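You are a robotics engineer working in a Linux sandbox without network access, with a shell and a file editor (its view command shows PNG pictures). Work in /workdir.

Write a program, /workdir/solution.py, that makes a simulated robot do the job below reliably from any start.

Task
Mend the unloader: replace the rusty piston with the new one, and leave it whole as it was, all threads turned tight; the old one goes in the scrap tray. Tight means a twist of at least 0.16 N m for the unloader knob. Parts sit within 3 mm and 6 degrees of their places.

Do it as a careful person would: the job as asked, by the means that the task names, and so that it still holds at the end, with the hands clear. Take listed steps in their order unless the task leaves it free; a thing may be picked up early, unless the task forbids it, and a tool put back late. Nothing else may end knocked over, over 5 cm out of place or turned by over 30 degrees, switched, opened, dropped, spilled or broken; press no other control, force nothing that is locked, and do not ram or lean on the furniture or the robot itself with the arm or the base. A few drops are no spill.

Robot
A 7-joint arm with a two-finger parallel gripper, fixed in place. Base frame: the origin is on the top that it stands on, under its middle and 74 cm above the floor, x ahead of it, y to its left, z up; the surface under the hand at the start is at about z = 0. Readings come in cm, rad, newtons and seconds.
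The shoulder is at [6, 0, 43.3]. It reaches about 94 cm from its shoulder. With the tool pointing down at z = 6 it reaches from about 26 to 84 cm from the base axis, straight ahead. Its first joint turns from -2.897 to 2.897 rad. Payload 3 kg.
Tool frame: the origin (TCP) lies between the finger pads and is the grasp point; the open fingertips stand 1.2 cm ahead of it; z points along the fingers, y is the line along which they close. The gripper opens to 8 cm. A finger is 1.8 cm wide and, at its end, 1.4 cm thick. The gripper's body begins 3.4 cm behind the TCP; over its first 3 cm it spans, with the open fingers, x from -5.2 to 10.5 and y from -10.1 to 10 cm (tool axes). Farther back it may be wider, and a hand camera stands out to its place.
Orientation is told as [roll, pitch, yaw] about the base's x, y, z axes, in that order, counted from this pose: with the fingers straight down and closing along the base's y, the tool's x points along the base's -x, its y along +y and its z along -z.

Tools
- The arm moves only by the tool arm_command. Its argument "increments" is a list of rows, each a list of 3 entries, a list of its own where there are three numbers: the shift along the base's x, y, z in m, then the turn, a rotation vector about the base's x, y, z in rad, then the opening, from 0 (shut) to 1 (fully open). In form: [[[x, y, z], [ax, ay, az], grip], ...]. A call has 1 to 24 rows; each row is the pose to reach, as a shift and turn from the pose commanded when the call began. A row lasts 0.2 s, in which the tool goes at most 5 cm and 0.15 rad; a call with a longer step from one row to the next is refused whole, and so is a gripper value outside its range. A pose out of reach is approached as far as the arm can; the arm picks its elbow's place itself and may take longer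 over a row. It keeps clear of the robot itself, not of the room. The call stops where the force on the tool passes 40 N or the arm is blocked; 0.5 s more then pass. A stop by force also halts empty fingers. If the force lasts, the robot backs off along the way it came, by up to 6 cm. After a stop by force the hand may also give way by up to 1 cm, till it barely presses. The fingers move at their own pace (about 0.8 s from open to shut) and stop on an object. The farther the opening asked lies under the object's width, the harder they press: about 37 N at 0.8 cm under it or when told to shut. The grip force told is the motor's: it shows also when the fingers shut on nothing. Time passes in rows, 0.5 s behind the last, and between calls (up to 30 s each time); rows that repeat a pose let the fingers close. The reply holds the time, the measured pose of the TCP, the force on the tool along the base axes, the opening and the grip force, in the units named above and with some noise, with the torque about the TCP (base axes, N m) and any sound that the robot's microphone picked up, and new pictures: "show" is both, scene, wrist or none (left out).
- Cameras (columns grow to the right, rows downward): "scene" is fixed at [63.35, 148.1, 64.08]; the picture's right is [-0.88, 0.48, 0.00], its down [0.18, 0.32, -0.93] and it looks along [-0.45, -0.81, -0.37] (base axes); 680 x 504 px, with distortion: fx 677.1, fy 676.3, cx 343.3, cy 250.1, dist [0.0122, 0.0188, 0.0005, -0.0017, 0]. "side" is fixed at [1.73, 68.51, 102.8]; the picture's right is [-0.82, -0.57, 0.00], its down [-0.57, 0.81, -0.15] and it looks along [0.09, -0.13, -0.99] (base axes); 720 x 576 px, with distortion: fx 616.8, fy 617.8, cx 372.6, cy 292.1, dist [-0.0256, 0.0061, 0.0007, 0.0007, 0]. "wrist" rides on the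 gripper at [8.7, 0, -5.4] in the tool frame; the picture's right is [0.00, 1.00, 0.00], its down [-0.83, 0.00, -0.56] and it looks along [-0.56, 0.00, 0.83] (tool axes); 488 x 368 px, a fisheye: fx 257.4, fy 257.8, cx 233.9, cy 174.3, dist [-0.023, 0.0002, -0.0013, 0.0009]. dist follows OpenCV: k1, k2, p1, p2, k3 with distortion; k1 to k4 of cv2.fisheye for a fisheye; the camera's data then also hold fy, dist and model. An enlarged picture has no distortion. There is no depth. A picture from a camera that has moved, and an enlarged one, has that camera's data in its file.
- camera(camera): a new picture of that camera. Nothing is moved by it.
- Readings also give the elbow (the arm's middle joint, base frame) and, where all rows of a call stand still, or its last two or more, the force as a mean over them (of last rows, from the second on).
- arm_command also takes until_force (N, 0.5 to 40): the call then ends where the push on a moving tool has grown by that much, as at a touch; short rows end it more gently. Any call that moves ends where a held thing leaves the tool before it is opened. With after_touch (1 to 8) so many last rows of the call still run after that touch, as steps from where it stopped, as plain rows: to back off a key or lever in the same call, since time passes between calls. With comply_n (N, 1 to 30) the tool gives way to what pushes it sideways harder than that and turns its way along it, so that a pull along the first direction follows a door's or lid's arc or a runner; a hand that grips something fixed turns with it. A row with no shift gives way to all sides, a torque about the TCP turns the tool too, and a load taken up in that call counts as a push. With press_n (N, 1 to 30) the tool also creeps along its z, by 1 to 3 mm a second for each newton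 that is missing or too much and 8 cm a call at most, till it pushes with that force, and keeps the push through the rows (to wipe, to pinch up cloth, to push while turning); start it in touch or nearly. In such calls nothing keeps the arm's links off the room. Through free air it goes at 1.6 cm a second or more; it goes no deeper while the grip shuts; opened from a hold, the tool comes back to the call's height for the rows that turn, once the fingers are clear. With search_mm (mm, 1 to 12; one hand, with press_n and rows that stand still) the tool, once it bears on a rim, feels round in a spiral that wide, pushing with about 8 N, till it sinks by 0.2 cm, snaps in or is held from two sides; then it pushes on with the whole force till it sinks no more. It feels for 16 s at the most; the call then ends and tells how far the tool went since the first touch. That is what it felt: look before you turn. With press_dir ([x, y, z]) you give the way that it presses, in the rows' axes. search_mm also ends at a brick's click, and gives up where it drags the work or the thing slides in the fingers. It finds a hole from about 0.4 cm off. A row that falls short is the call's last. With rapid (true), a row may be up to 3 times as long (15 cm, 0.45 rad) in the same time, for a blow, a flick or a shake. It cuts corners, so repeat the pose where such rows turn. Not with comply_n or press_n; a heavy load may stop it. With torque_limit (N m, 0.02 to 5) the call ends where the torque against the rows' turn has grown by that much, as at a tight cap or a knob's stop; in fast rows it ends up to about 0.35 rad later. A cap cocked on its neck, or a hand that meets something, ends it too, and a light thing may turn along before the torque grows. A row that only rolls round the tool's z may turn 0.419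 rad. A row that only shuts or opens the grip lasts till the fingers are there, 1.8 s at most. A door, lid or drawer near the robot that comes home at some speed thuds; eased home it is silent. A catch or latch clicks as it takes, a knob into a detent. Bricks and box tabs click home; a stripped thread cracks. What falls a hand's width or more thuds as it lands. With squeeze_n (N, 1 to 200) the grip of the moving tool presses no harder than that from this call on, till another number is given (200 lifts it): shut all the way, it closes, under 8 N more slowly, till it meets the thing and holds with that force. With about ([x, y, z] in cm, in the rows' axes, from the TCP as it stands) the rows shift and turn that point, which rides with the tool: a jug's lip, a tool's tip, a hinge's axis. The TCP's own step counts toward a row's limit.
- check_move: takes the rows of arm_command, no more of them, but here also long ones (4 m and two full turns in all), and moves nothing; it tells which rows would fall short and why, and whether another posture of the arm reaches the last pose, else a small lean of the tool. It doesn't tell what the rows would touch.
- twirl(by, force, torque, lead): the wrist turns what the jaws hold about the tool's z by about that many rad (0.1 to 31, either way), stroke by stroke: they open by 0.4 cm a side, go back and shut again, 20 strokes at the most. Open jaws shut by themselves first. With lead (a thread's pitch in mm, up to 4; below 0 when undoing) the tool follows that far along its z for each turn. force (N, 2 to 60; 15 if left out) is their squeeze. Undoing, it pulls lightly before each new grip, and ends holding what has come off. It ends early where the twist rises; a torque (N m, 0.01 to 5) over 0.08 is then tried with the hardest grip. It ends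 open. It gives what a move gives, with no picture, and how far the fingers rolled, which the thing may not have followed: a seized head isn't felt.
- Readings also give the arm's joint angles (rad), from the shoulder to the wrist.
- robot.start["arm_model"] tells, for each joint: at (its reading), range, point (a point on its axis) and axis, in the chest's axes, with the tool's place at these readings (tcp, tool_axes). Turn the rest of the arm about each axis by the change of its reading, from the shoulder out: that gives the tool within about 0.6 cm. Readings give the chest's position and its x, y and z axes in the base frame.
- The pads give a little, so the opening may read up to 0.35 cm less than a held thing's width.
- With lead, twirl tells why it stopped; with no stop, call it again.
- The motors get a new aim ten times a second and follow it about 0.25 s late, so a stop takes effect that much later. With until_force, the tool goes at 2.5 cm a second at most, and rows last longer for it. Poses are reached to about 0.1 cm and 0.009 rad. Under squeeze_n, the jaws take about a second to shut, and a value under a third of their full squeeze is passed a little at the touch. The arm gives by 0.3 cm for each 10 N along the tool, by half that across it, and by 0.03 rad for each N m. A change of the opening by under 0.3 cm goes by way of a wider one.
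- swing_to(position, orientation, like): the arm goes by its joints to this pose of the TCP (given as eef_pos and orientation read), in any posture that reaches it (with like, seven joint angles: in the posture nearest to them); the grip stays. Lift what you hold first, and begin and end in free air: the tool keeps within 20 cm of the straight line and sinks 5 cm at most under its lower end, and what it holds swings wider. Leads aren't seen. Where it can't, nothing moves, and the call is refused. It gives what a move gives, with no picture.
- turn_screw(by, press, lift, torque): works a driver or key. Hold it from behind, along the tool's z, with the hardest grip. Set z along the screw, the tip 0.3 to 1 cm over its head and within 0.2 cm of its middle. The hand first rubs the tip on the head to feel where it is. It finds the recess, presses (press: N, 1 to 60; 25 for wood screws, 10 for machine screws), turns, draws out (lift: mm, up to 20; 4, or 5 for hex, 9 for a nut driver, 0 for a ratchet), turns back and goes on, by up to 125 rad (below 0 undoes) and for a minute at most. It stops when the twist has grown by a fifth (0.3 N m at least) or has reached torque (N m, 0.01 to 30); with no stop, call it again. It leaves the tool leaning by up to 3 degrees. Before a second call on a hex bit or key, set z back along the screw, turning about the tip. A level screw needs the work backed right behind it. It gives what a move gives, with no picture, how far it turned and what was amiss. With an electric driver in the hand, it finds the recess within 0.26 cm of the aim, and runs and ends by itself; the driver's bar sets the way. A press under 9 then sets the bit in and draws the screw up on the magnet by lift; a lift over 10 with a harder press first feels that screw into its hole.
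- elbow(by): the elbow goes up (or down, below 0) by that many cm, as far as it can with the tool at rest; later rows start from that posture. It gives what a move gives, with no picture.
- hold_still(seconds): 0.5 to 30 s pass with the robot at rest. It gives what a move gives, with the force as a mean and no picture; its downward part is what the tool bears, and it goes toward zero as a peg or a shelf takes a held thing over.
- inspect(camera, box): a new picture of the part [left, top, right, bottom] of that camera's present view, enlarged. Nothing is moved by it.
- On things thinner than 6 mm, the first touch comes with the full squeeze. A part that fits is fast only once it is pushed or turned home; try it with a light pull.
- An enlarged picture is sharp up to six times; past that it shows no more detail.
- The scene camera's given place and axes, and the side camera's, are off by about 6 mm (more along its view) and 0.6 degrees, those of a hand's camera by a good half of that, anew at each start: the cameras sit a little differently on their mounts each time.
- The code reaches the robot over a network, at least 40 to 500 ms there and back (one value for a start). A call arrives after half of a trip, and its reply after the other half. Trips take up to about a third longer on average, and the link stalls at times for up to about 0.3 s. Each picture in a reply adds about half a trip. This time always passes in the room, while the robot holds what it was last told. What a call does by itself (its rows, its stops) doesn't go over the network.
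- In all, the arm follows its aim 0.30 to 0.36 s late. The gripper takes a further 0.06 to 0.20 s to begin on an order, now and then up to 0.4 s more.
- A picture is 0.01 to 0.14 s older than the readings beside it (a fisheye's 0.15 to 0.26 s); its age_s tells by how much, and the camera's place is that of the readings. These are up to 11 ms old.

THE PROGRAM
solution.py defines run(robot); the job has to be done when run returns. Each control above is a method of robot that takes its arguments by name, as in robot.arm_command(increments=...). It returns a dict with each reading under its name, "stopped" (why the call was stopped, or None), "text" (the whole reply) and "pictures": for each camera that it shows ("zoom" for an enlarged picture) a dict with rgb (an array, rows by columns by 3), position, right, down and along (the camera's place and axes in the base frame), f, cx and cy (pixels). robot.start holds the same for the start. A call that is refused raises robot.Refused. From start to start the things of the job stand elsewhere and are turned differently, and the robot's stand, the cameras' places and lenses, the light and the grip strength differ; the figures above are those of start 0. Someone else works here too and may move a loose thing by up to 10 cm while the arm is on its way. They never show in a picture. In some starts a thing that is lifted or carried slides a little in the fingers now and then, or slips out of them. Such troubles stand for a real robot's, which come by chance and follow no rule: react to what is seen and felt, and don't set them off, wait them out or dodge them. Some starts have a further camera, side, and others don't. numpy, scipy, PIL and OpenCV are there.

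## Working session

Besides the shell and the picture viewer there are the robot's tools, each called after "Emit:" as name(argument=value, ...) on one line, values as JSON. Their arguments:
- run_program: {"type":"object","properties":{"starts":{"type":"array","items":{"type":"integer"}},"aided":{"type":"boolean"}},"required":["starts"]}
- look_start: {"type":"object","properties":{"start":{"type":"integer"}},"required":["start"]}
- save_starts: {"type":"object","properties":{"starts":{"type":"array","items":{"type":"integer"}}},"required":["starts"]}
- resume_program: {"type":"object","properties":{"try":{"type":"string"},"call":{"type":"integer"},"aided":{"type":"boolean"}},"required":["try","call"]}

Start 0 reads:
t: 0.0
eef_pos: [21.58, 43.12, 32.59]
orientation: [0.0, 0.0, 0.0]
ft_force: [0.1, 0.4, 0.7]
torque: [-0.02, 0.01, -0.03]
grip_width: 8.02
grip_force: 0.1
joint angles: [1.162, -0.11, 0.063, 2.496, 0.01, 0.754, 1.218]
elbow: [7.57, 4.62, 75.39]
chest position: [0.05, -0.03, 43.3]
chest axes: [[1.0, -0.0002, 0.0], [0.0002, 1.0, 0.0], [0.0, 0.0, 1.0]]
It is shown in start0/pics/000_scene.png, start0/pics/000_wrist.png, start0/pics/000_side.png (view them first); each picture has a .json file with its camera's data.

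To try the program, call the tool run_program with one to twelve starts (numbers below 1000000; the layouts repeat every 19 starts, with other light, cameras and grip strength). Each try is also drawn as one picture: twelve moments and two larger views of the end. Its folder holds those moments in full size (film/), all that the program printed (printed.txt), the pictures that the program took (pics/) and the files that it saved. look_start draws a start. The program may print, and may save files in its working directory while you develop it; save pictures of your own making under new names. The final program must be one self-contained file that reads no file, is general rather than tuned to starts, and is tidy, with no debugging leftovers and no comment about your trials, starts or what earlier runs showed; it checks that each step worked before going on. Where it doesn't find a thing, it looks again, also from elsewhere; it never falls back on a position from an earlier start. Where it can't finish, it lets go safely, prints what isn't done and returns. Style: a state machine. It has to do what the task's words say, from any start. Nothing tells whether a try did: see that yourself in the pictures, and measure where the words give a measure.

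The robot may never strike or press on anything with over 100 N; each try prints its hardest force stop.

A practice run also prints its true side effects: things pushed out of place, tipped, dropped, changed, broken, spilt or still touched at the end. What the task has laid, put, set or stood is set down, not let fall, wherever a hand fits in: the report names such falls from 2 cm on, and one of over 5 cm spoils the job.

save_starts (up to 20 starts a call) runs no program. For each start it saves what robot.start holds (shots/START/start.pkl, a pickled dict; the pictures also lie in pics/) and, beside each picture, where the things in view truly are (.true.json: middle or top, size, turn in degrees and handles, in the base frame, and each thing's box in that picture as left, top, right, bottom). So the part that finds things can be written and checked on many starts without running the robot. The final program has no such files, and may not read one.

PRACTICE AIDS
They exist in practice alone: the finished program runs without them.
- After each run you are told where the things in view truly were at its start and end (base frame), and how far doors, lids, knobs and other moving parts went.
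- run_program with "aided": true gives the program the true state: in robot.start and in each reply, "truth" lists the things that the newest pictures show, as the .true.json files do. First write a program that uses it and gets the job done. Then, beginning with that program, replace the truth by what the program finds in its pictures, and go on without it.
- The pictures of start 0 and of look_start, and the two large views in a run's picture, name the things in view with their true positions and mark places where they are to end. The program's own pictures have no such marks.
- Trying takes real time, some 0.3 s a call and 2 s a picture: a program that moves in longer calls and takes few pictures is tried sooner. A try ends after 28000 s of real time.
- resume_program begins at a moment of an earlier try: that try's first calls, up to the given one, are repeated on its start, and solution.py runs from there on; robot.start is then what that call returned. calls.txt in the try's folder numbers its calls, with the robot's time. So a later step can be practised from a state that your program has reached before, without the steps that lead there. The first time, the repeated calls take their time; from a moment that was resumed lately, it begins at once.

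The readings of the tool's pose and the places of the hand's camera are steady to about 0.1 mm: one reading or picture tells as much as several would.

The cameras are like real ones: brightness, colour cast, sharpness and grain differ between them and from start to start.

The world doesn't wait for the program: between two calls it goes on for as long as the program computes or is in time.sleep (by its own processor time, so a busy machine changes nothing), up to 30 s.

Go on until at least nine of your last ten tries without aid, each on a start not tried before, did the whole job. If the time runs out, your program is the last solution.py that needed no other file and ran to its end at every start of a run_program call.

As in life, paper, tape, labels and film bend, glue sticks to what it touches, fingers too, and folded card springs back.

```bash
cd /workdir; ls -laR . | head -50; cat start0/pics/*.json; nproc; free -g; python3 -c "import cv2, scipy, numpy; print(cv2.__version__, scipy.__version__, numpy.__version__)"; pip list 2>/dev/null
```

```text
.:
total 16
drwxr-xr-x  4 agent agent 4096 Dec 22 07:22 .
drwxr-xr-x 22 root  root  4096 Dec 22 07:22 ..
drwxr-xr-x  2 agent agent 4096 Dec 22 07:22 pics
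drwxr-xr-x  3 agent agent 4096 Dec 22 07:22 start0

./pics:
total 8
drwxr-xr-x 2 agent agent 4096 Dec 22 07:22 .
drwxr-xr-x 4 agent agent 4096 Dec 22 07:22 ..

./start0:
total 12
drwxr-xr-x 3 agent agent 4096 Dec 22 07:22 .
drwxr-xr-x 4 agent agent 4096 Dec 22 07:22 ..
drwxr-xr-x 2 agent agent 4096 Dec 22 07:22 pics

./start0/pics:
total 1184
drwxr-xr-x 2 agent agent   4096 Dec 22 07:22 .
drwxr-xr-x 3 agent agent   4096 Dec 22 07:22 ..
-rw-r--r-- 1 agent agent    273 Jan  1  1970 000_scene.json
-rw-r--r-- 1 agent agent 417064 Jan  1  1970 000_scene.png
-rw-r--r-- 1 agent agent    273 Jan  1  1970 000_side.json
-rw-r--r-- 1 agent agent 500880 Jan  1  1970 000_side.png
-rw-r--r-- 1 agent agent    266 Jan  1  1970 000_wrist.json
-rw-r--r-- 1 agent agent 270268 Jan  1  1970 000_wrist.png
{"position": [63.35, 148.1, 64.08], "right": [-0.8752, 0.4838, 0.0], "down": [0.1796, 0.3249, -0.9285], "along": [-0.4492, -0.8126, -0.3712], "f": 677.1, "cx": 343.3, "cy": 250.1, "fy": 676.3, "dist": [0.0122, 0.0188, 0.0005, -0.0017, 0], "model": "radial", "age_s": 0.076}{"position": [1.73, 68.51, 102.8], "right": [-0.8202, -0.5721, 0.0], "down": [-0.5653, 0.8105, -0.1533], "along": [0.0877, -0.1257, -0.9882], "f": 616.8, "cx": 372.6, "cy": 292.1, "fy": 617.8, "dist": [-0.0256, 0.0061, 0.0007, 0.0007, 0], "model": "radial", "age_s": 0.055}{"position": [12.96, 43.09, 37.95], "right": [-0.0007, 1.0, 0.0002], "down": [0.8271, 0.0004, 0.562], "along": [0.562, 0.0007, -0.8271], "f": 257.4, "cx": 233.9, "cy": 174.3, "fy": 257.8, "dist": [-0.023, 0.0002, -0.0013, 0.0009], "model": "fisheye", "age_s": 0.189}2
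               total        used        free      shared  buff/cache   available
Mem:               3           0           3           0           0           3
Swap:              0           0           0
4.12.0 1.16.1 2.3.5
```

View /workdir/start0/pics/000_scene.png

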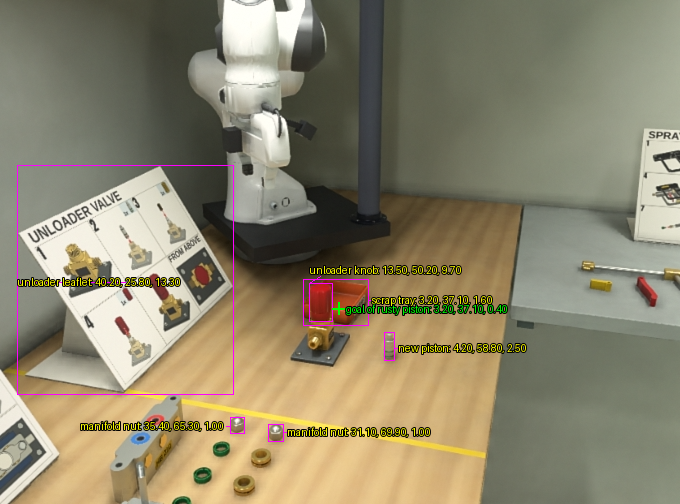

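View /workdir/start0/pics/000_wrist.png

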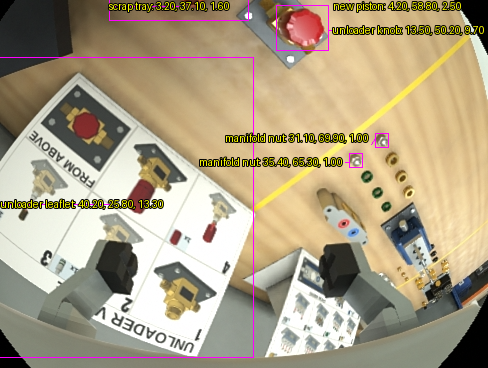

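View /workdir/start0/pics/000_side.png

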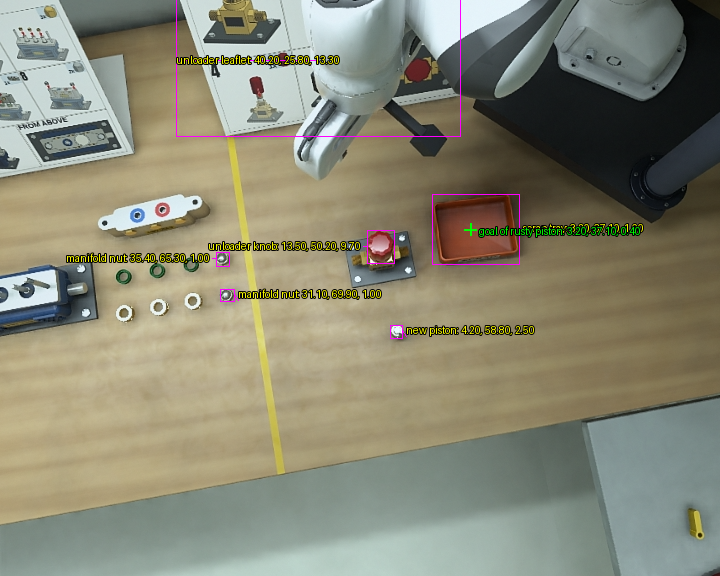

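Emit:
save_starts(starts=[0,1,2,3,4,5,6,7,8,9,10,11,12,13,14,15,16,17,18])

```text
shots/0: start.pkl, pics/000_scene.true.json, pics/000_wrist.true.json, pics/000_side.true.json
shots/1: start.pkl, pics/000_scene.true.json, pics/000_wrist.true.json, pics/000_side.true.json
shots/2: start.pkl, pics/000_scene.true.json, pics/000_wrist.true.json, pics/000_side.true.json
shots/3: start.pkl, pics/000_scene.true.json, pics/000_wrist.true.json, pics/000_side.true.json
shots/4: start.pkl, pics/000_scene.true.json, pics/000_wrist.true.json, pics/000_side.true.json
shots/5: start.pkl, pics/000_scene.true.json, pics/000_wrist.true.json, pics/000_side.true.json
shots/6: start.pkl, pics/000_scene.true.json, pics/000_wrist.true.json, pics/000_side.true.json
shots/7: start.pkl, pics/000_scene.true.json, pics/000_wrist.true.json, pics/000_side.true.json
shots/8: start.pkl, pics/000_scene.true.json, pics/000_wrist.true.json, pics/000_side.true.json
shots/9: start.pkl, pics/000_scene.true.json, pics/000_wrist.true.json, pics/000_side.true.json
shots/10: start.pkl, pics/000_scene.true.json, pics/000_wrist.true.json, pics/000_side.true.json
shots/11: start.pkl, pics/000_scene.true.json, pics/000_wrist.true.json, pics/000_side.true.json
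shots/12: start.pkl, pics/000_scene.true.json, pics/000_wrist.true.json, pics/000_side.true.json
shots/13: start.pkl, pics/000_scene.true.json, pics/000_wrist.true.json, pics/000_side.true.json
shots/14: start.pkl, pics/000_scene.true.json, pics/000_wrist.true.json, pics/000_side.true.json
shots/15: start.pkl, pics/000_scene.true.json, pics/000_wrist.true.json, pics/000_side.true.json
shots/16: start.pkl, pics/000_scene.true.json, pics/000_wrist.true.json, pics/000_side.true.json
shots/17: start.pkl, pics/000_scene.true.json, pics/000_wrist.true.json, pics/000_side.true.json
shots/18: start.pkl, pics/000_scene.true.json, pics/000_wrist.true.json, pics/000_side.true.json
```

```bash
cd /workdir; ls -la . shots/0 shots/0/pics; cat shots/0/pics/*.true.json
```

```text
.:
total 20
drwxr-xr-x  5 agent agent 4096 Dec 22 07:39 .
drwxr-xr-x 22 root  root  4096 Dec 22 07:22 ..
drwxr-xr-x  2 agent agent 4096 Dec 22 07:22 pics
drwxr-xr-x 21 agent agent 4096 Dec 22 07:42 shots
drwxr-xr-x  3 agent agent 4096 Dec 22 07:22 start0

shots/0:
total 2764
drwxr-xr-x  3 agent agent    4096 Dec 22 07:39 .
drwxr-xr-x 21 agent agent    4096 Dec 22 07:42 ..
drwxr-xr-x  2 agent agent    4096 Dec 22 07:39 pics
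-rw-r--r--  1 agent agent 2814427 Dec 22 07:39 start.pkl

shots/0/pics:
total 1224
drwxr-xr-x 2 agent agent   4096 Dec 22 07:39 .
drwxr-xr-x 3 agent agent   4096 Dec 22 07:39 ..
-rw-r--r-- 1 agent agent    273 Jan  1  1970 000_scene.json
-rw-r--r-- 1 agent agent 426642 Jan  1  1970 000_scene.png
-rw-r--r-- 1 agent agent   1074 Jan  1  1970 000_scene.true.json
-rw-r--r-- 1 agent agent    273 Jan  1  1970 000_side.json
-rw-r--r-- 1 agent agent 516832 Jan  1  1970 000_side.png
-rw-r--r-- 1 agent agent   1075 Jan  1  1970 000_side.true.json
-rw-r--r-- 1 agent agent    266 Jan  1  1970 000_wrist.json
-rw-r--r-- 1 agent agent 269084 Jan  1  1970 000_wrist.png
-rw-r--r-- 1 agent agent   1070 Jan  1  1970 000_wrist.true.json
{"time_s": 0.0, "things": [{"name": "new piston", "centre": [4.2, 58.8, 2.5], "size": [1.8, 1.8, 5.0], "yaw": -85.0, "tilt": 0, "foot_top_z": [0.0, 5.0], "box": [384, 332, 394, 360]}, {"name": "unloader knob", "centre": [13.5, 50.2, 9.7], "size": [4.1, 4.1, 5.8], "yaw": -135.0, "tilt": 0, "foot_top_z": [6.8, 12.6], "box": [309, 283, 332, 321]}, {"name": "scrap", "top": [3.2, 37.1, 0.4], "size": [12.4, 9.4], "yaw": -138.0}, {"name": "unloader leaflet", "centre": [40.2, 25.8, 13.3], "size": [42.0, 19.3, 26.5], "yaw": -135.0, "tilt": 0, "foot_top_z": [0.0, 26.5], "box": [17, 165, 233, 394]}, {"name": "scrap tray", "centre": [3.2, 37.1, 1.6], "size": [13.0, 10.0, 3.2], "yaw": -138.0, "tilt": 0, "foot_top_z": [0.0, 3.2], "box": [303, 279, 368, 325]}, {"name": "manifold nut", "centre": [35.4, 65.3, 1.0], "size": [1.9, 2.2, 2.0], "yaw": 90.0, "tilt": 0, "foot_top_z": [0.0, 2.0], "box": [230, 417, 244, 433]}, {"name": "manifold nut", "centre": [31.1, 69.9, 1.0], "size": [1.9, 2.2, 2.0], "yaw": 65.0, "tilt": 0, "foot_top_z": [0.0, 2.0], "box": [268, 424, 283, 441]}]}{"time_s":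 0.0, "things": [{"name": "new piston", "centre": [4.2, 58.8, 2.5], "size": [1.8, 1.8, 5.0], "yaw": -85.0, "tilt": 0, "foot_top_z": [0.0, 5.0], "box": [390, 325, 402, 338]}, {"name": "unloader knob", "centre": [13.5, 50.2, 9.7], "size": [4.1, 4.1, 5.8], "yaw": -135.0, "tilt": 0, "foot_top_z": [6.8, 12.6], "box": [367, 230, 394, 263]}, {"name": "scrap", "top": [3.2, 37.1, 0.4], "size": [12.4, 9.4], "yaw": -138.0}, {"name": "unloader leaflet", "centre": [40.2, 25.8, 13.3], "size": [42.0, 19.3, 26.5], "yaw": -135.0, "tilt": 0, "foot_top_z": [0.0, 26.5], "box": [176, -11, 460, 136]}, {"name": "scrap tray", "centre": [3.2, 37.1, 1.6], "size": [13.0, 10.0, 3.2], "yaw": -138.0, "tilt": 0, "foot_top_z": [0.0, 3.2], "box": [432, 194, 519, 264]}, {"name": "manifold nut", "centre": [35.4, 65.3, 1.0], "size": [1.9, 2.2, 2.0], "yaw": 90.0, "tilt": 0, "foot_top_z": [0.0, 2.0], "box": [216, 252, 229, 266]}, {"name": "manifold nut", "centre": [31.1, 69.9, 1.0], "size": [1.9, 2.2, 2.0], "yaw": 65.0, "tilt": 0, "foot_top_z": [0.0, 2.0], "box": [220, 289, 234, 301]}]}{"time_s": 0.0, "things": [{"name": "new piston", "centre": [4.2, 58.8, 2.5], "size": [1.8, 1.8, 5.0], "yaw": -85.0, "tilt": 0, "foot_top_z": [0.0, 5.0], "box": [333, -39, 365, -15]}, {"name": "unloader knob", "centre": [13.5, 50.2, 9.7], "size": [4.1, 4.1, 5.8], "yaw": -135.0, "tilt": 0, "foot_top_z": [6.8, 12.6], "box": [276, 5, 328, 50]}, {"name": "scrap", "top": [3.2, 37.1, 0.4], "size": [12.4, 9.4], "yaw": -138.0}, {"name": "unloader leaflet", "centre": [40.2, 25.8, 13.3], "size": [42.0, 19.3, 26.5], "yaw": -135.0, "tilt": 0, "foot_top_z": [0.0, 26.5], "box": [-35, 57, 253, 357]}, {"name": "scrap tray", "centre": [3.2, 37.1, 1.6], "size": [13.0, 10.0, 3.2], "yaw": -138.0, "tilt": 0, "foot_top_z": [0.0, 3.2], "box": [109,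 -95, 248, 20]}, {"name": "manifold nut", "centre": [35.4, 65.3, 1.0], "size": [1.9, 2.2, 2.0], "yaw": 90.0, "tilt": 0, "foot_top_z": [0.0, 2.0], "box": [349, 153, 362, 167]}, {"name": "manifold nut", "centre": [31.1, 69.9, 1.0], "size": [1.9, 2.2, 2.0], "yaw": 65.0, "tilt": 0, "foot_top_z": [0.0, 2.0], "box": [375, 133, 388, 147]}]}
```

```bash
cd /workdir; cat > ov.py <<'E'
import pickle, json, glob, numpy as np
for s in range(19):
    st=pickle.load(open(f'shots/{s}/start.pkl','rb'))
    if s==0:
        for k,v in st.items():
            if k!='pictures': print(k, v)
        print({k:(v if k!='rgb' else v.shape) for k,v in st['pictures']['wrist'].items()})
    th={}
    for f in glob.glob(f'shots/{s}/pics/*.true.json'):
        for t in json.load(open(f))['things']:
            th.setdefault(t['name'],t)
    print(s, st['eef_pos'], st['orientation'], list(st['pictures']), 'scene', st['pictures']['scene']['position'], 'side', st['pictures'].get('side',{}).get('position'))
    for n,t in th.items():
        if n!='scrap': print('     ',n,t.get('centre'),t.get('size'),t.get('yaw'))
E
python3 ov.py
```

```text
stopped None
text t: 0.0
eef_pos: [21.58, 43.12, 32.59]
orientation: [0.0, 0.0, 0.0]
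ft_force: [0.1, 0.4, 0.7]
torque: [-0.02, 0.01, -0.03]
grip_width: 8.02
grip_force: 0.1
joint angles: [1.162, -0.11, 0.063, 2.496, 0.01, 0.754, 1.218]
elbow: [7.57, 4.62, 75.39]
chest position: [0.05, -0.03, 43.3]
chest axes: [[1.0, -0.0002, 0.0], [0.0002, 1.0, 0.0], [0.0, 0.0, 1.0]]
t 0.0
eef_pos [21.58, 43.12, 32.59]
orientation [0.0, 0.0, 0.0]
ft_force [0.1, 0.4, 0.7]
torque [-0.02, 0.01, -0.03]
grip_width 8.02
grip_force 0.1
joint angles [1.162, -0.11, 0.063, 2.496, 0.01, 0.754, 1.218]
elbow [7.57, 4.62, 75.39]
chest position [0.05, -0.03, 43.3]
chest axes [[1.0, -0.0002, 0.0], [0.0002, 1.0, 0.0], [0.0, 0.0, 1.0]]
arm_model {'at': [1.16221, -0.11013, 0.06336, 2.49669, 0.01012, 0.75485, 1.21772], 'range': [[-2.86234, 2.86234], [-1.72788, 1.72788], [-2.86234, 2.86234], [0.10472, 3.03687], [-2.86234, 2.86234], [-0.57596, 3.12414], [-3.64774, 2.07694]], 'point': [[6.0, 0.0, 0.0], [6.0, 0.0, 0.0], [4.62, -3.19, 31.41], [7.39, 4.53, 32.32], [18.49, 34.89, 10.0], [18.49, 34.89, 10.0], [21.53, 43.14, -0.7]], 'axis': [[0.0, 0.0, 1.0], [-0.9177, 0.3973, 0.0], [-0.0437, -0.1009, 0.9939], [-0.9408, 0.3388, -0.007], [0.2369, 0.643, -0.7284], [-0.9383, 0.3458, 0.0], [0.0, 0.0, -1.0]], 'slides': [False, False, False, False, False, False, False], 'tcp': [21.53, 43.14, -10.7], 'tool_axes': [[-1.0, -0.0001, 0.0], [-0.0001, 1.0, 0.0], [0.0, 0.0, -1.0]]}
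{'position': array([12.96, 43.09, 37.95]), 'right': array([-7.e-04,  1.e+00,  2.e-04]), 'down': array([8.271e-01, 4.000e-04, 5.620e-01]), 'along': array([ 5.620e-01,  7.000e-04, -8.271e-01]), 'f': 257.4, 'cx': 233.9, 'cy': 174.3, 'fy': 257.8, 'dist': array([-0.023 ,  0.0002, -0.0013,  0.0009]), 'model': 'fisheye', 'age_s': 0.189, 'rgb': (368, 488, 3)}
0 [21.58, 43.12, 32.59] [0.0, 0.0, 0.0] ['scene', 'wrist', 'side'] scene [ 63.35 148.1   64.08] side [  1.73  68.51 102.8 ]
      new piston [4.2, 58.8, 2.5] [1.8, 1.8, 5.0] -85.0
      unloader knob [13.5, 50.2, 9.7] [4.1, 4.1, 5.8] -135.0
      unloader leaflet [40.2, 25.8, 13.3] [42.0, 19.3, 26.5] -135.0
      scrap tray [3.2, 37.1, 1.6] [13.0, 10.0, 3.2] -138.0
      manifold nut [35.4, 65.3, 1.0] [1.9, 2.2, 2.0] 90.0
1 [36.0, 37.93, 32.44] [0.0, 0.0, 0.0] ['scene', 'wrist', 'side'] scene [117.77 103.2   54.86] side [48.46 49.22 94.81]
      new piston [59.4, 12.6, 2.5] [1.8, 1.8, 5.0] 71.0
      unloader knob [50.0, 26.0, 9.7] [4.1, 4.1, 5.8] 180.0
      scrap tray [33.5, 24.0, 1.6] [13.0, 10.0, 3.2] 177.0
2 [20.6, -51.83, 33.84] [0.0, 0.0, 0.0] ['scene', 'wrist', 'side'] scene [72.65 19.12 32.47] side [ 39.6  -47.54  97.16]
      new piston [23.1, -55.1, 2.5] [1.8, 1.8, 5.0] 62.0
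      unloader knob [16.0, -45.0, 9.7] [4.1, 4.1, 5.8] 90.0
      manifold nut [17.5, -71.4, 1.0] [1.9, 2.2, 2.0] -70.0
      unloader leaflet [-8.4, -44.5, 13.3] [42.0, 19.3, 26.5] 78.0
      scrap tray [14.0, -28.5, 1.6] [13.0, 10.0, 3.2] 87.0
      seal housing [17.5, -77.1, 0.6] [2.8, 2.8, 1.2] -85.0
      water seal [11.2, -76.7, 0.5] [2.4, 2.4, 0.9] -85.0
3 [32.01, -27.17, 38.85] [0.0, 0.0, 0.0] ['scene', 'wrist', 'side'] scene [59.15 13.06 41.84] side [ 37.51 -53.01  90.33]
      new piston [4.0, -61.3, 2.5] [1.8, 1.8, 5.0] 158.0
      unloader knob [11.0, -45.0, 9.7] [4.1, 4.1, 5.8] 90.0
      scrap tray [9.0, -28.5, 1.6] [13.0, 10.0, 3.2] 87.0
4 [25.01, 47.68, 35.68] [0.0, 0.0, 0.0] ['scene', 'wrist', 'side'] scene [-42.93  32.44  36.5 ] side [24.06 76.03 92.04]
      new piston [39.9, 59.7, 2.5] [1.8, 1.8, 5.0] -21.0
      unloader knob [41.7, 50.2, 9.7] [4.1, 4.1, 5.8] -135.0
      scrap tray [31.5, 37.1, 1.6] [13.0, 10.0, 3.2] -138.0
      unloader leaflet [53.9, 28.2, 13.3] [42.0, 19.3, 26.5] -127.0
5 [31.68, -40.19, 38.86] [0.0, 0.0, 0.0] ['scene', 'wrist', 'side'] scene [29.59 56.05 49.72] side [ 81.52  -9.73 101.82]
      new piston [71.5, -13.8, 2.5] [1.8, 1.8, 5.0] -49.0
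      unloader knob [57.3, -20.5, 9.7] [4.1, 4.1, 5.8] 135.0
      unloader leaflet [39.6, -49.0, 13.3] [42.0, 19.3, 26.5] 131.0
6 [45.47, 10.5, 33.04] [0.0, 0.0, 0.0] ['scene', 'wrist', 'side'] scene [3.000e-02 3.771e+01 4.669e+01] side [41.82 -1.93 93.33]
      new piston [57.0, -27.6, 2.5] [1.8, 1.8, 5.0] 100.0
      unloader knob [53.7, -16.9, 9.7] [4.1, 4.1, 5.8] 135.0
      scrap tray [40.7, -6.7, 1.6] [13.0, 10.0, 3.2] 132.0
7 [51.75, 9.48, 34.55] [0.0, 0.0, 0.0] ['scene', 'wrist', 'side'] scene [ 36.58 162.11  66.1 ] side [ 37.58  80.15 101.57]
      new piston [40.6, 66.7, 2.5] [1.8, 1.8, 5.0] 165.0
      unloader knob [41.7, 50.2, 9.7] [4.1, 4.1, 5.8] -135.0
      unloader leaflet [69.3, 29.9, 13.3] [42.0, 19.3, 26.5] -121.0
8 [31.86, 40.79, 36.0] [0.0, 0.0, 0.0] ['scene', 'wrist', 'side'] scene [120.57  55.89  53.47] side [27.69 33.84 98.95]
      new piston [75.2, 21.6, 2.5] [1.8, 1.8, 5.0] 90.0
      unloader knob [60.0, 11.0, 9.7] [4.1, 4.1, 5.8] 180.0
      trigger lock [18.4, 62.0, 1.0] [4.4, 1.4, 2.0] 85.0
9 [47.22, -8.49, 34.67] [0.0, 0.0, 0.0] ['scene', 'wrist', 'side'] scene [-21.03  39.18  50.18] side [ 53.9   25.78 102.9 ]
      new piston [71.0, 21.1, 2.5] [1.8, 1.8, 5.0] -148.0
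      unloader knob [60.0, 11.0, 9.7] [4.1, 4.1, 5.8] 180.0
      unloader leaflet [50.1, -24.4, 13.3] [42.0, 19.3, 26.5] -174.0
      scrap tray [43.5, 9.0, 1.6] [13.0, 10.0, 3.2] 177.0
10 [33.53, -42.95, 32.85] [0.0, 0.0, 0.0] ['scene', 'wrist', 'side'] scene [119.39 -39.66  48.29] side [ 72.21 -13.88  93.07]
      new piston [38.7, -22.5, 2.5] [1.8, 1.8, 5.0] 93.0
      unloader knob [53.7, -16.9, 9.7] [4.1, 4.1, 5.8] 135.0
      unloader leaflet [28.8, -35.0, 13.3] [42.0, 19.3, 26.5] 129.0
      scrap tray [55.4, -31.7, 1.6] [13.0, 10.0, 3.2] -61.0
11 [46.6, 13.43, 39.83] [0.0, 0.0, 0.0] ['scene', 'wrist', 'side'] scene [-11.31  74.62  41.8 ] side [ 76.28  44.15 100.04]
      new piston [50.1, 34.0, 2.5] [1.8, 1.8, 5.0] -75.0
      unloader knob [60.0, 21.0, 9.7] [4.1, 4.1, 5.8] 180.0
      scrap tray [43.5, 19.0, 1.6] [13.0, 10.0, 3.2] 177.0
      unloader leaflet [57.8, -14.0, 13.3] [42.0, 19.3, 26.5] 177.0
12 [50.47, 16.83, 32.48] [0.0, 0.0, 0.0] ['scene', 'wrist', 'side'] scene [104.78  53.71  32.88] side [ 58.96  26.82 129.15]
      new piston [54.9, 5.6, 2.5] [1.8, 1.8, 5.0] 65.0
      unloader knob [40.0, 16.0, 9.7] [4.1, 4.1, 5.8] 180.0
      manifold nut [66.4, 17.5, 1.0] [1.9, 2.2, 2.0] 20.0
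      unloader leaflet [39.5, -11.5, 13.3] [42.0, 19.3, 26.5] 172.0
      seal housing [72.1, 17.5, 0.6] [2.8, 2.8, 1.2] 5.0
      water seal [71.7, 11.2, 0.5] [2.4, 2.4, 0.9] 5.0
      scrap tray [23.5, 14.0, 1.6] [13.0, 10.0, 3.2] 177.0
      pump manifold [76.0, 2.5, 2.6] [17.5, 3.8, 5.2] -177.0
13 [44.16, -20.07, 36.93] [0.002, -0.002, 0.0] ['scene', 'wrist', 'side'] scene [  87.94 -131.81   61.05] side [ 48.33 -60.8   94.52]
      new piston [10.7, -53.4, 2.5] [1.8, 1.8, 5.0] -109.0
      unloader knob [26.0, -50.0, 9.7] [4.1, 4.1, 5.8] 90.0
      scrap tray [24.0, -33.5, 1.6] [13.0, 10.0, 3.2] 87.0
14 [45.4, -30.62, 35.68] [0.0, 0.0, 0.0] ['scene', 'wrist', 'side'] scene [34.9  57.11 45.38] side [75.69 -2.12 91.77]
      new piston [61.9, -28.4, 2.5] [1.8, 1.8, 5.0] 49.0
      unloader knob [46.7, -24.0, 9.7] [4.1, 4.1, 5.8] 135.0
      unloader leaflet [32.2, -38.3, 13.3] [42.0, 19.3, 26.5] 136.0
      scrap tray [33.6, -13.8, 1.6] [13.0, 10.0, 3.2] 132.0
      manifold nut [61.8, -45.9, 1.0] [1.9, 2.2, 2.0] 0.0
      water seal [65.7, -49.8, 0.5] [2.4, 2.4, 0.9] -40.0
15 [32.96, -38.79, 30.88] [0.0, 0.0, 0.0] ['scene', 'wrist', 'side'] scene [113.79 -32.54  43.98] side [ 49.54 -22.55  95.5 ]
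      new piston [47.9, -37.1, 2.5] [1.8, 1.8, 5.0] -71.0
      unloader knob [43.1, -27.6, 9.7] [4.1, 4.1, 5.8] 135.0
      unloader leaflet [24.4, -50.6, 13.3] [42.0, 19.3, 26.5] 142.0
      scrap tray [30.1, -17.3, 1.6] [13.0, 10.0, 3.2] 132.0
      manifold nut [58.3, -49.5, 1.0] [1.9, 2.2, 2.0] 0.0
      water seal [62.2, -53.4, 0.5] [2.4, 2.4, 0.9] -40.0
16 [25.76, -33.6, 37.19] [0.0, 0.0, 0.0] ['scene', 'wrist', 'side'] scene [117.98 -18.5   33.57] side [ 56.39  17.16 129.68]
      new piston [50.0, -14.4, 2.5] [1.8, 1.8, 5.0] -82.0
      unloader knob [43.1, -20.5, 9.7] [4.1, 4.1, 5.8] 135.0
      unloader leaflet [18.6, -34.2, 13.3] [42.0, 19.3, 26.5] 152.0
      scrap tray [30.1, -10.3, 1.6] [13.0, 10.0, 3.2] 132.0
17 [47.47, 0.22, 30.42] [0.0, 0.0, 0.0] ['scene', 'wrist', 'side'] scene [51.43 54.81 45.38] side [75.19  3.58 91.66]
      new piston [52.4, -11.1, 2.5] [1.8, 1.8, 5.0] -158.0
      unloader knob [57.3, -20.5, 9.7] [4.1, 4.1, 5.8] 135.0
18 [25.85, 34.22, 30.97] [0.0, 0.0, 0.0] ['scene', 'wrist', 'side'] scene [-28.87  57.36  37.61] side [25.45 51.09 93.64]
      new piston [47.1, 35.2, 2.5] [1.8, 1.8, 5.0] 135.0
      unloader knob [48.8, 43.1, 9.7] [4.1, 4.1, 5.8] -135.0
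      scrap tray [38.5, 30.0, 1.6] [13.0, 10.0, 3.2] -138.0
```

```bash
cd /workdir; mkdir -p v; cat > mont.py <<'E'
import sys, cv2, numpy as np
def mont(files, out, cols=3, w=520, labels=None):
    ims=[]
    for i,f in enumerate(files):
        im=cv2.imread(f) if isinstance(f,str) else f
        h=int(w*0.76)
        s=min(w/im.shape[1],h/im.shape[0])
        im=cv2.resize(im,None,fx=s,fy=s,interpolation=cv2.INTER_AREA if s<1 else cv2.INTER_CUBIC)
        c=np.zeros((h,w,3),np.uint8); c[:im.shape[0],:im.shape[1]]=im[:h,:w]
        lab=labels[i] if labels else (f[-28:] if isinstance(f,str) else str(i))
        cv2.putText(c,lab,(3,14),0,0.45,(0,0,0),3);cv2.putText(c,lab,(3,14),0,0.45,(0,255,255),1)
        ims.append(c)
    while len(ims)%cols: ims.append(np.zeros_like(ims[0]))
    cv2.imwrite(out,np.vstack([np.hstack(ims[i:i+cols]) for i in range(0,len(ims),cols)]))
if __name__=='__main__':
    mont(sys.argv[4:],sys.argv[1],int(sys.argv[2]),int(sys.argv[3]))
E
python3 mont.py v/a.png 4 480 $(for s in 1 2 3 4 5 6 7 8 9 10 11 12; do echo shots/$s/pics/000_scene.png; done)
python3 mont.py v/b.png 4 480 $(for s in 1 2 3 4 5 6 7 8 9 10 11 12; do echo shots/$s/pics/000_side.png; done)
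```

```text
(no output)
```

View /workdir/v/a.png

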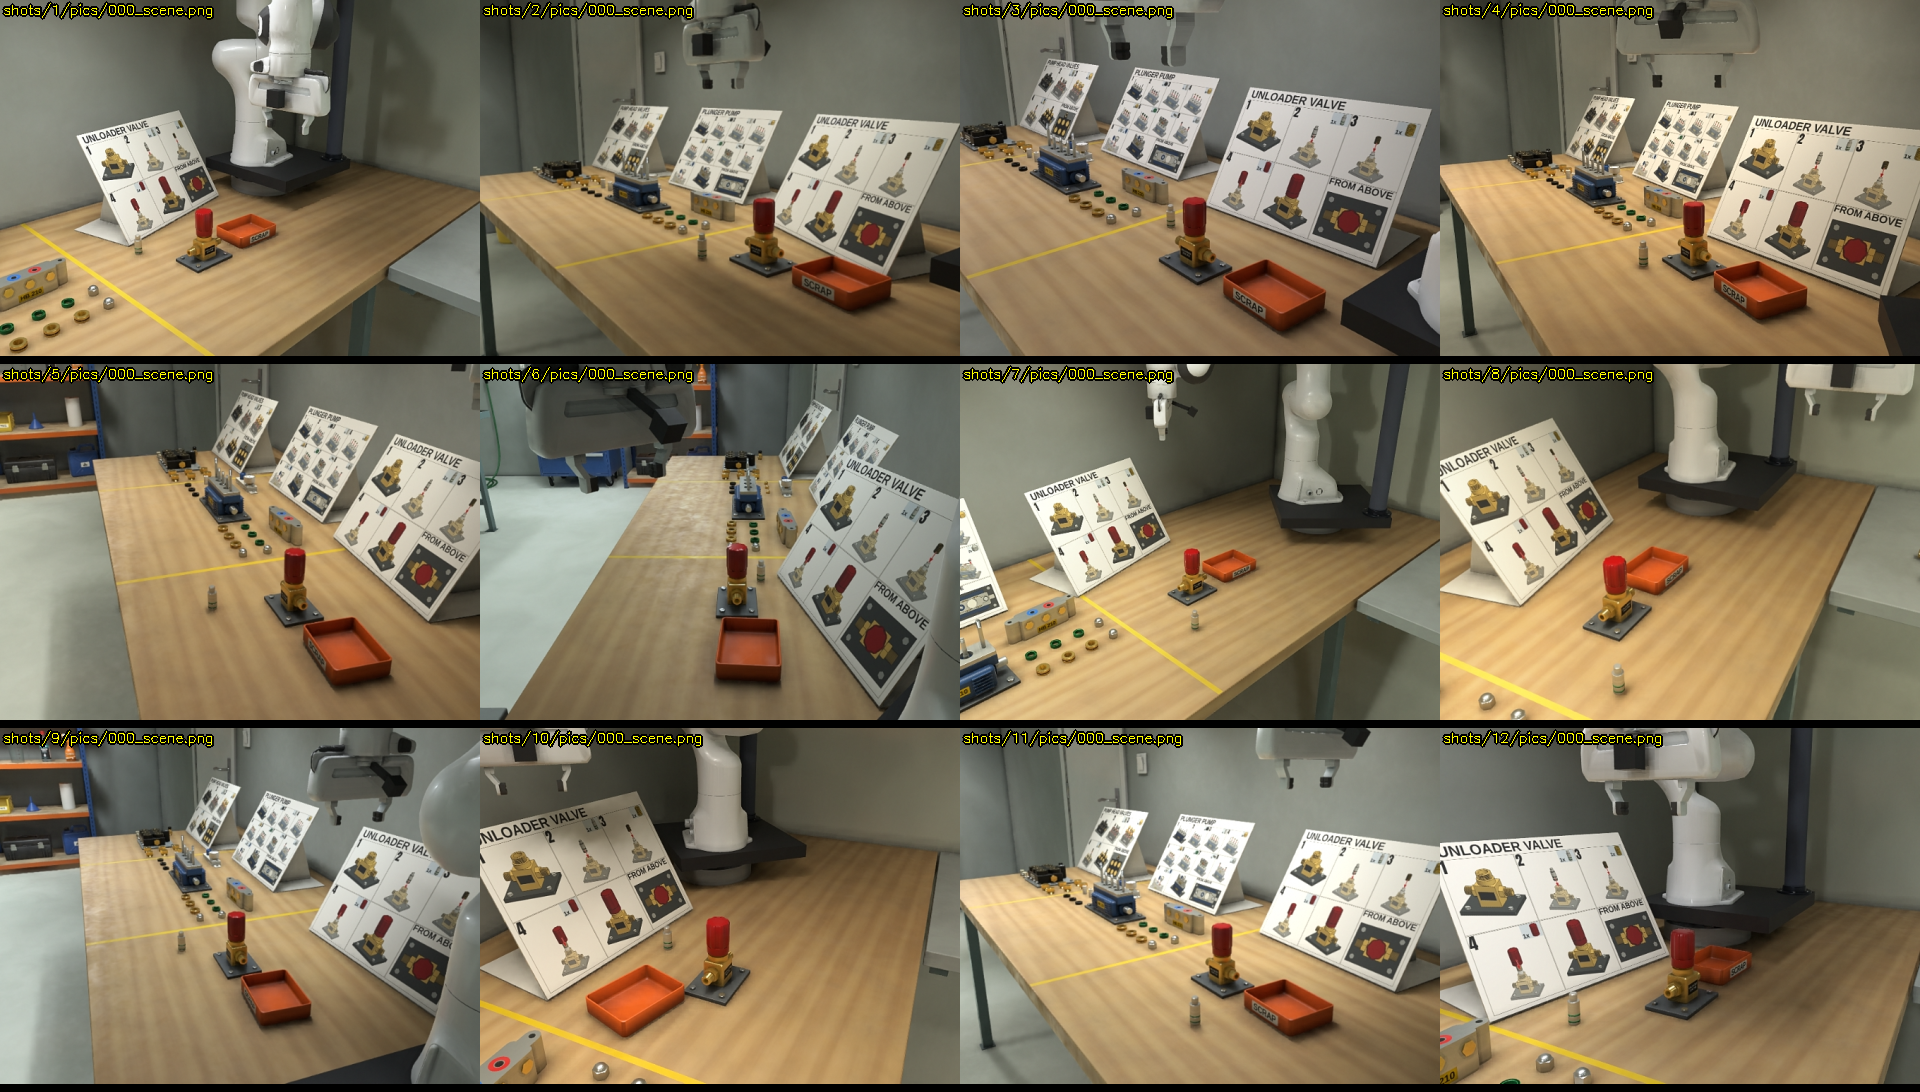

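View /workdir/v/b.png

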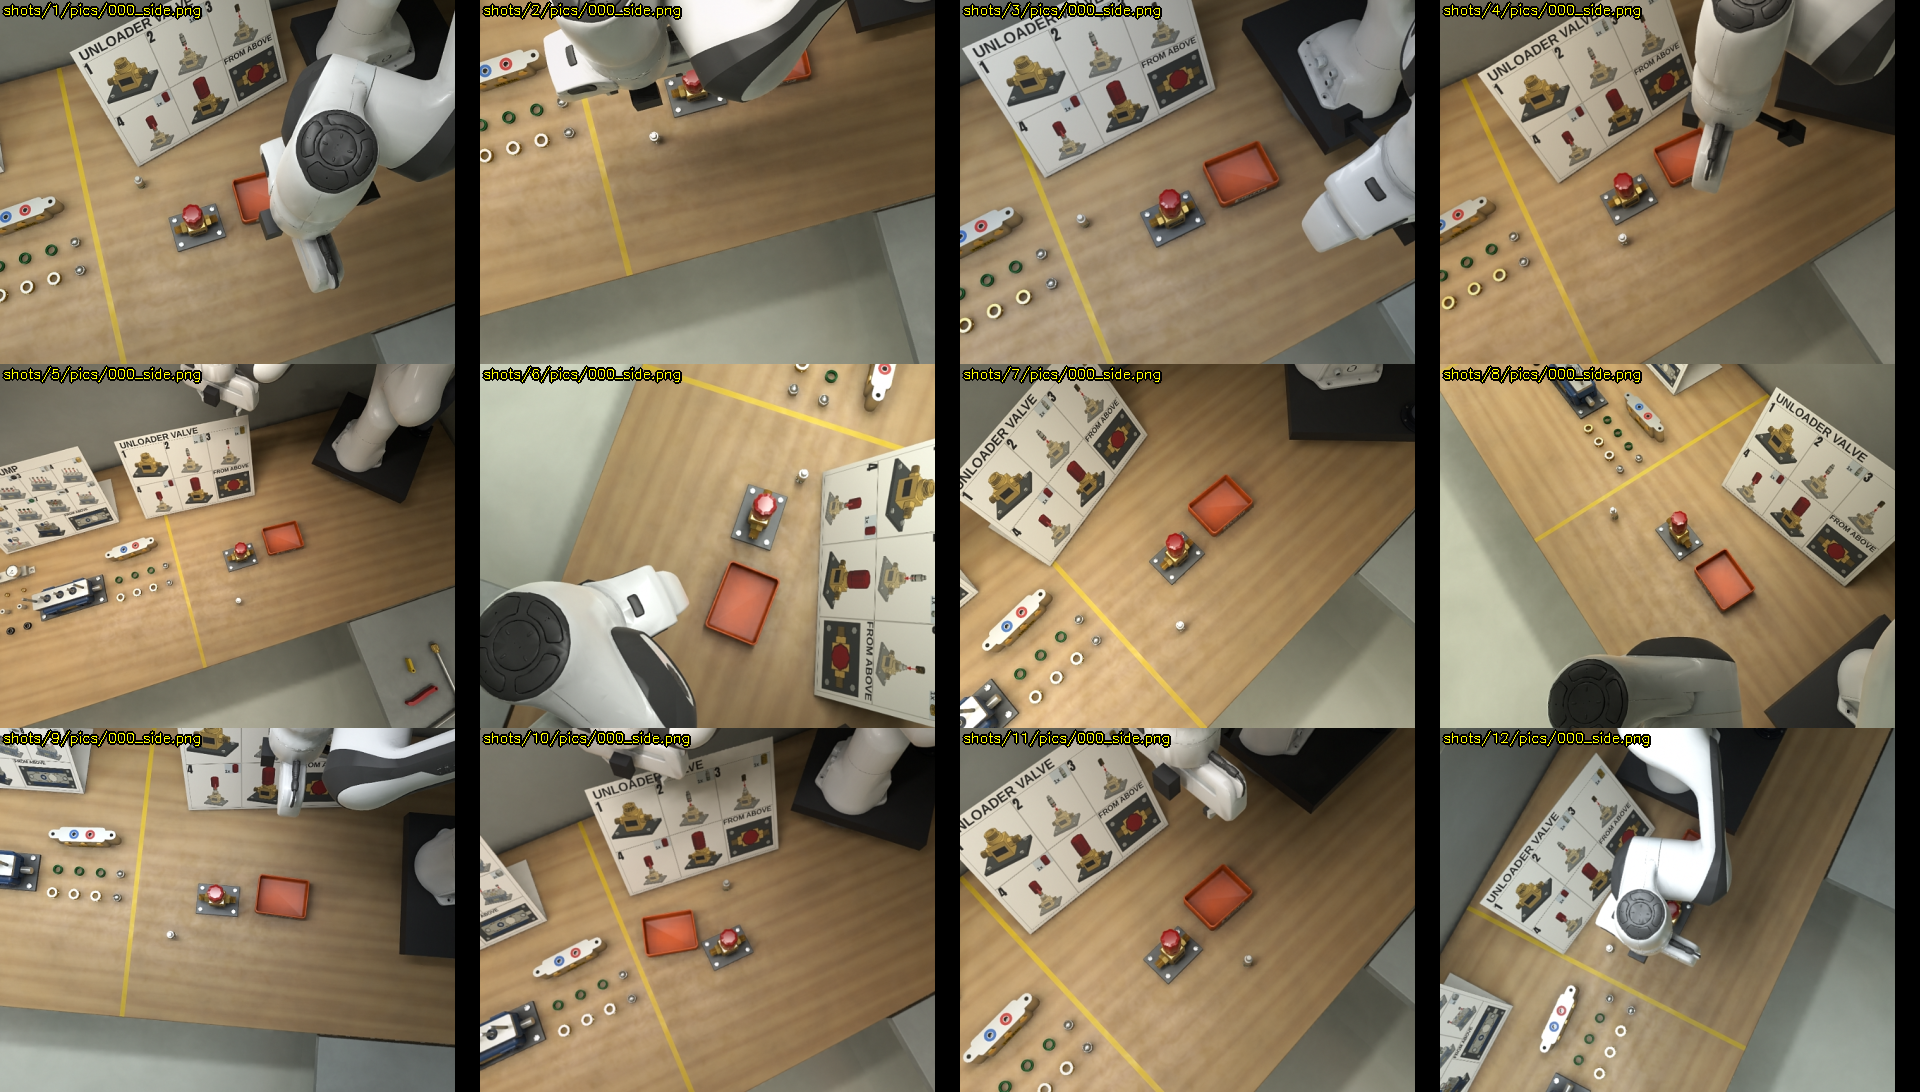

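```bash
cd /workdir; cat > solution.py <<'E'
import numpy as np, cv2
def save(r,n):
    p=r['pictures']['zoom']
    cv2.imwrite(n+'.png',p['rgb'][...,::-1])
    print(n,{k:(v if k!='rgb' else v.shape) for k,v in p.items()})
def run(robot):
    print(robot.start['truth'])
    print([m for m in dir(robot) if not m.startswith('_')])
    r=robot.inspect(camera='scene',box=[340,120,680,390]); save(r,'leaf'); print(r['text'])
    save(robot.inspect(camera='scene',box=[460,130,570,240]),'leaf2')
    save(robot.inspect(camera='scene',box=[550,140,670,260]),'leaf3')
    save(robot.inspect(camera='scene',box=[370,130,480,240]),'leaf1')
    save(robot.inspect(camera='scene',box=[270,270,400,410]),'unl')
E
```

```text
(no output)
```

Emit:
run_program(starts=[3], aided=true)

```text
start 3: the program ran to its end; ended at 1 s after 5 calls; force stops 0; side effects: none; picture: runs/002_start3/film.png
truly, at the start (base frame, cm): new piston middle [4.0, -61.3, 2.5], turned 158.0 degrees; unloader knob middle [11.0, -45.0, 9.7], turned 90.0 degrees; scrap top [9.0, -28.5, 0.4], turned 87.0 degrees; scrap tray middle [9.0, -28.5, 1.6], turned 87.0 degrees
truly, at the end (base frame, cm): new piston middle [4.0, -61.3, 2.5], turned 158.0 degrees; unloader knob middle [11.0, -45.0, 9.7], turned 90.0 degrees; scrap top [9.0, -28.5, 0.4], turned 87.0 degrees; scrap tray middle [9.0, -28.5, 1.6], turned 87.0 degrees
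[{'name': 'new piston', 'centre': [4.0, -61.3, 2.5], 'size': [1.8, 1.8, 5.0], 'yaw': 158.0, 'tilt': 0, 'foot_top_z': [0.0, 5.0]}, {'name': 'unloader knob', 'centre': [11.0, -45.0, 9.7], 'size': [4.1, 4.1, 5.8], 'yaw': 90.0, 'tilt': 0, 'foot_top_z': [6.8, 12.6]}, {'name': 'scrap', 'top': [9.0, -28.5, 0.4], 'size': [12.4, 9.4], 'yaw': 87.0}, {'name': 'scrap tray', 'centre': [9.0, -28.5, 1.6], 'size': [13.0, 10.0, 3.2], 'yaw': 87.0, 'tilt': 0, 'foot_top_z': [0.0, 3.2]}]
['Refused', 'start']
leaf {'position': array([59.15, 13.06, 41.84]), 'right': array([-0.7619,  0.6477,  0.    ]), 'down': array([ 0.2049,  0.241 , -0.9487]), 'along': array([-0.6145, -0.7228, -0.3163]), 'f': 1270.1, 'cx': 34.8, 'cy': 244.2, 'age_s': 0.033, 'rgb': (507, 680, 3)}
1.88 times; it has an f, cx and cy of its own
leaf2 {'position': array([59.15, 13.06, 41.84]), 'right': array([-0.7619,  0.6477,  0.    ]), 'down': array([ 0.2049,  0.241 , -0.9487]), 'along': array([-0.6145, -0.7228, -0.3163]), 'f': 3115.4, 'cx': -450.4, 'cy': 553.4, 'age_s': 0.05, 'rgb': (507, 680, 3)}
leaf3 {'position': array([59.15, 13.06, 41.84]), 'right': array([-0.7619,  0.6477,  0.    ]), 'down': array([ 0.2049,  0.241 , -0.9487]), 'along': array([-0.6145, -0.7228, -0.3163]), 'f': 2856.7, 'cx': -771.0, 'cy': 464.9, 'age_s': 0.043, 'rgb': (507, 680, 3)}
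leaf1 {'position': array([59.15, 13.06, 41.84]), 'right': array([-0.7619,  0.6477,  0.    ]), 'down': array([ 0.2049,  0.241 , -0.9487]), 'along': array([-0.6145, -0.7228, -0.3163]), 'f': 3115.4, 'cx': -36.1, 'cy': 553.4, 'age_s': 0.05, 'rgb': (507, 680, 3)}
unl {'position': array([59.15, 13.06, 41.84]), 'right': array([-0.7619,  0.6477,  0.    ]), 'down': array([ 0.2049,  0.241 , -0.9487]), 'along': array([-0.6145, -0.7228, -0.3163]), 'f': 2449.8, 'cx': 369.8, 'cy': -72.0, 'age_s': 0.043, 'rgb': (507, 680, 3)}
```

```bash
cd /workdir; ls -R runs | head -40; d=runs/002_start3; python3 mont.py v/a.png 3 660 $d/leaf.png $d/leaf1.png $d/leaf2.png $d/leaf3.png $d/unl.png
```

```text
runs:
002_start3

runs/002_start3:
calls.txt
film
film.png
leaf.png
leaf1.png
leaf2.png
leaf3.png
pics
printed.txt
solution.py
unl.png

runs/002_start3/film:
00_0s.png
01_0s.png
02_0s.png
03_0s.png
04_0s.png
05_0s.png
06_1s.png
07_1s.png
08_1s.png
09_1s.png
10_1s.png
11_1s.png

runs/002_start3/pics:
000_scene.json
000_scene.png
000_side.json
000_side.png
000_wrist.json
000_wrist.png
001_zoom.json
001_zoom.png
002_zoom.json
```

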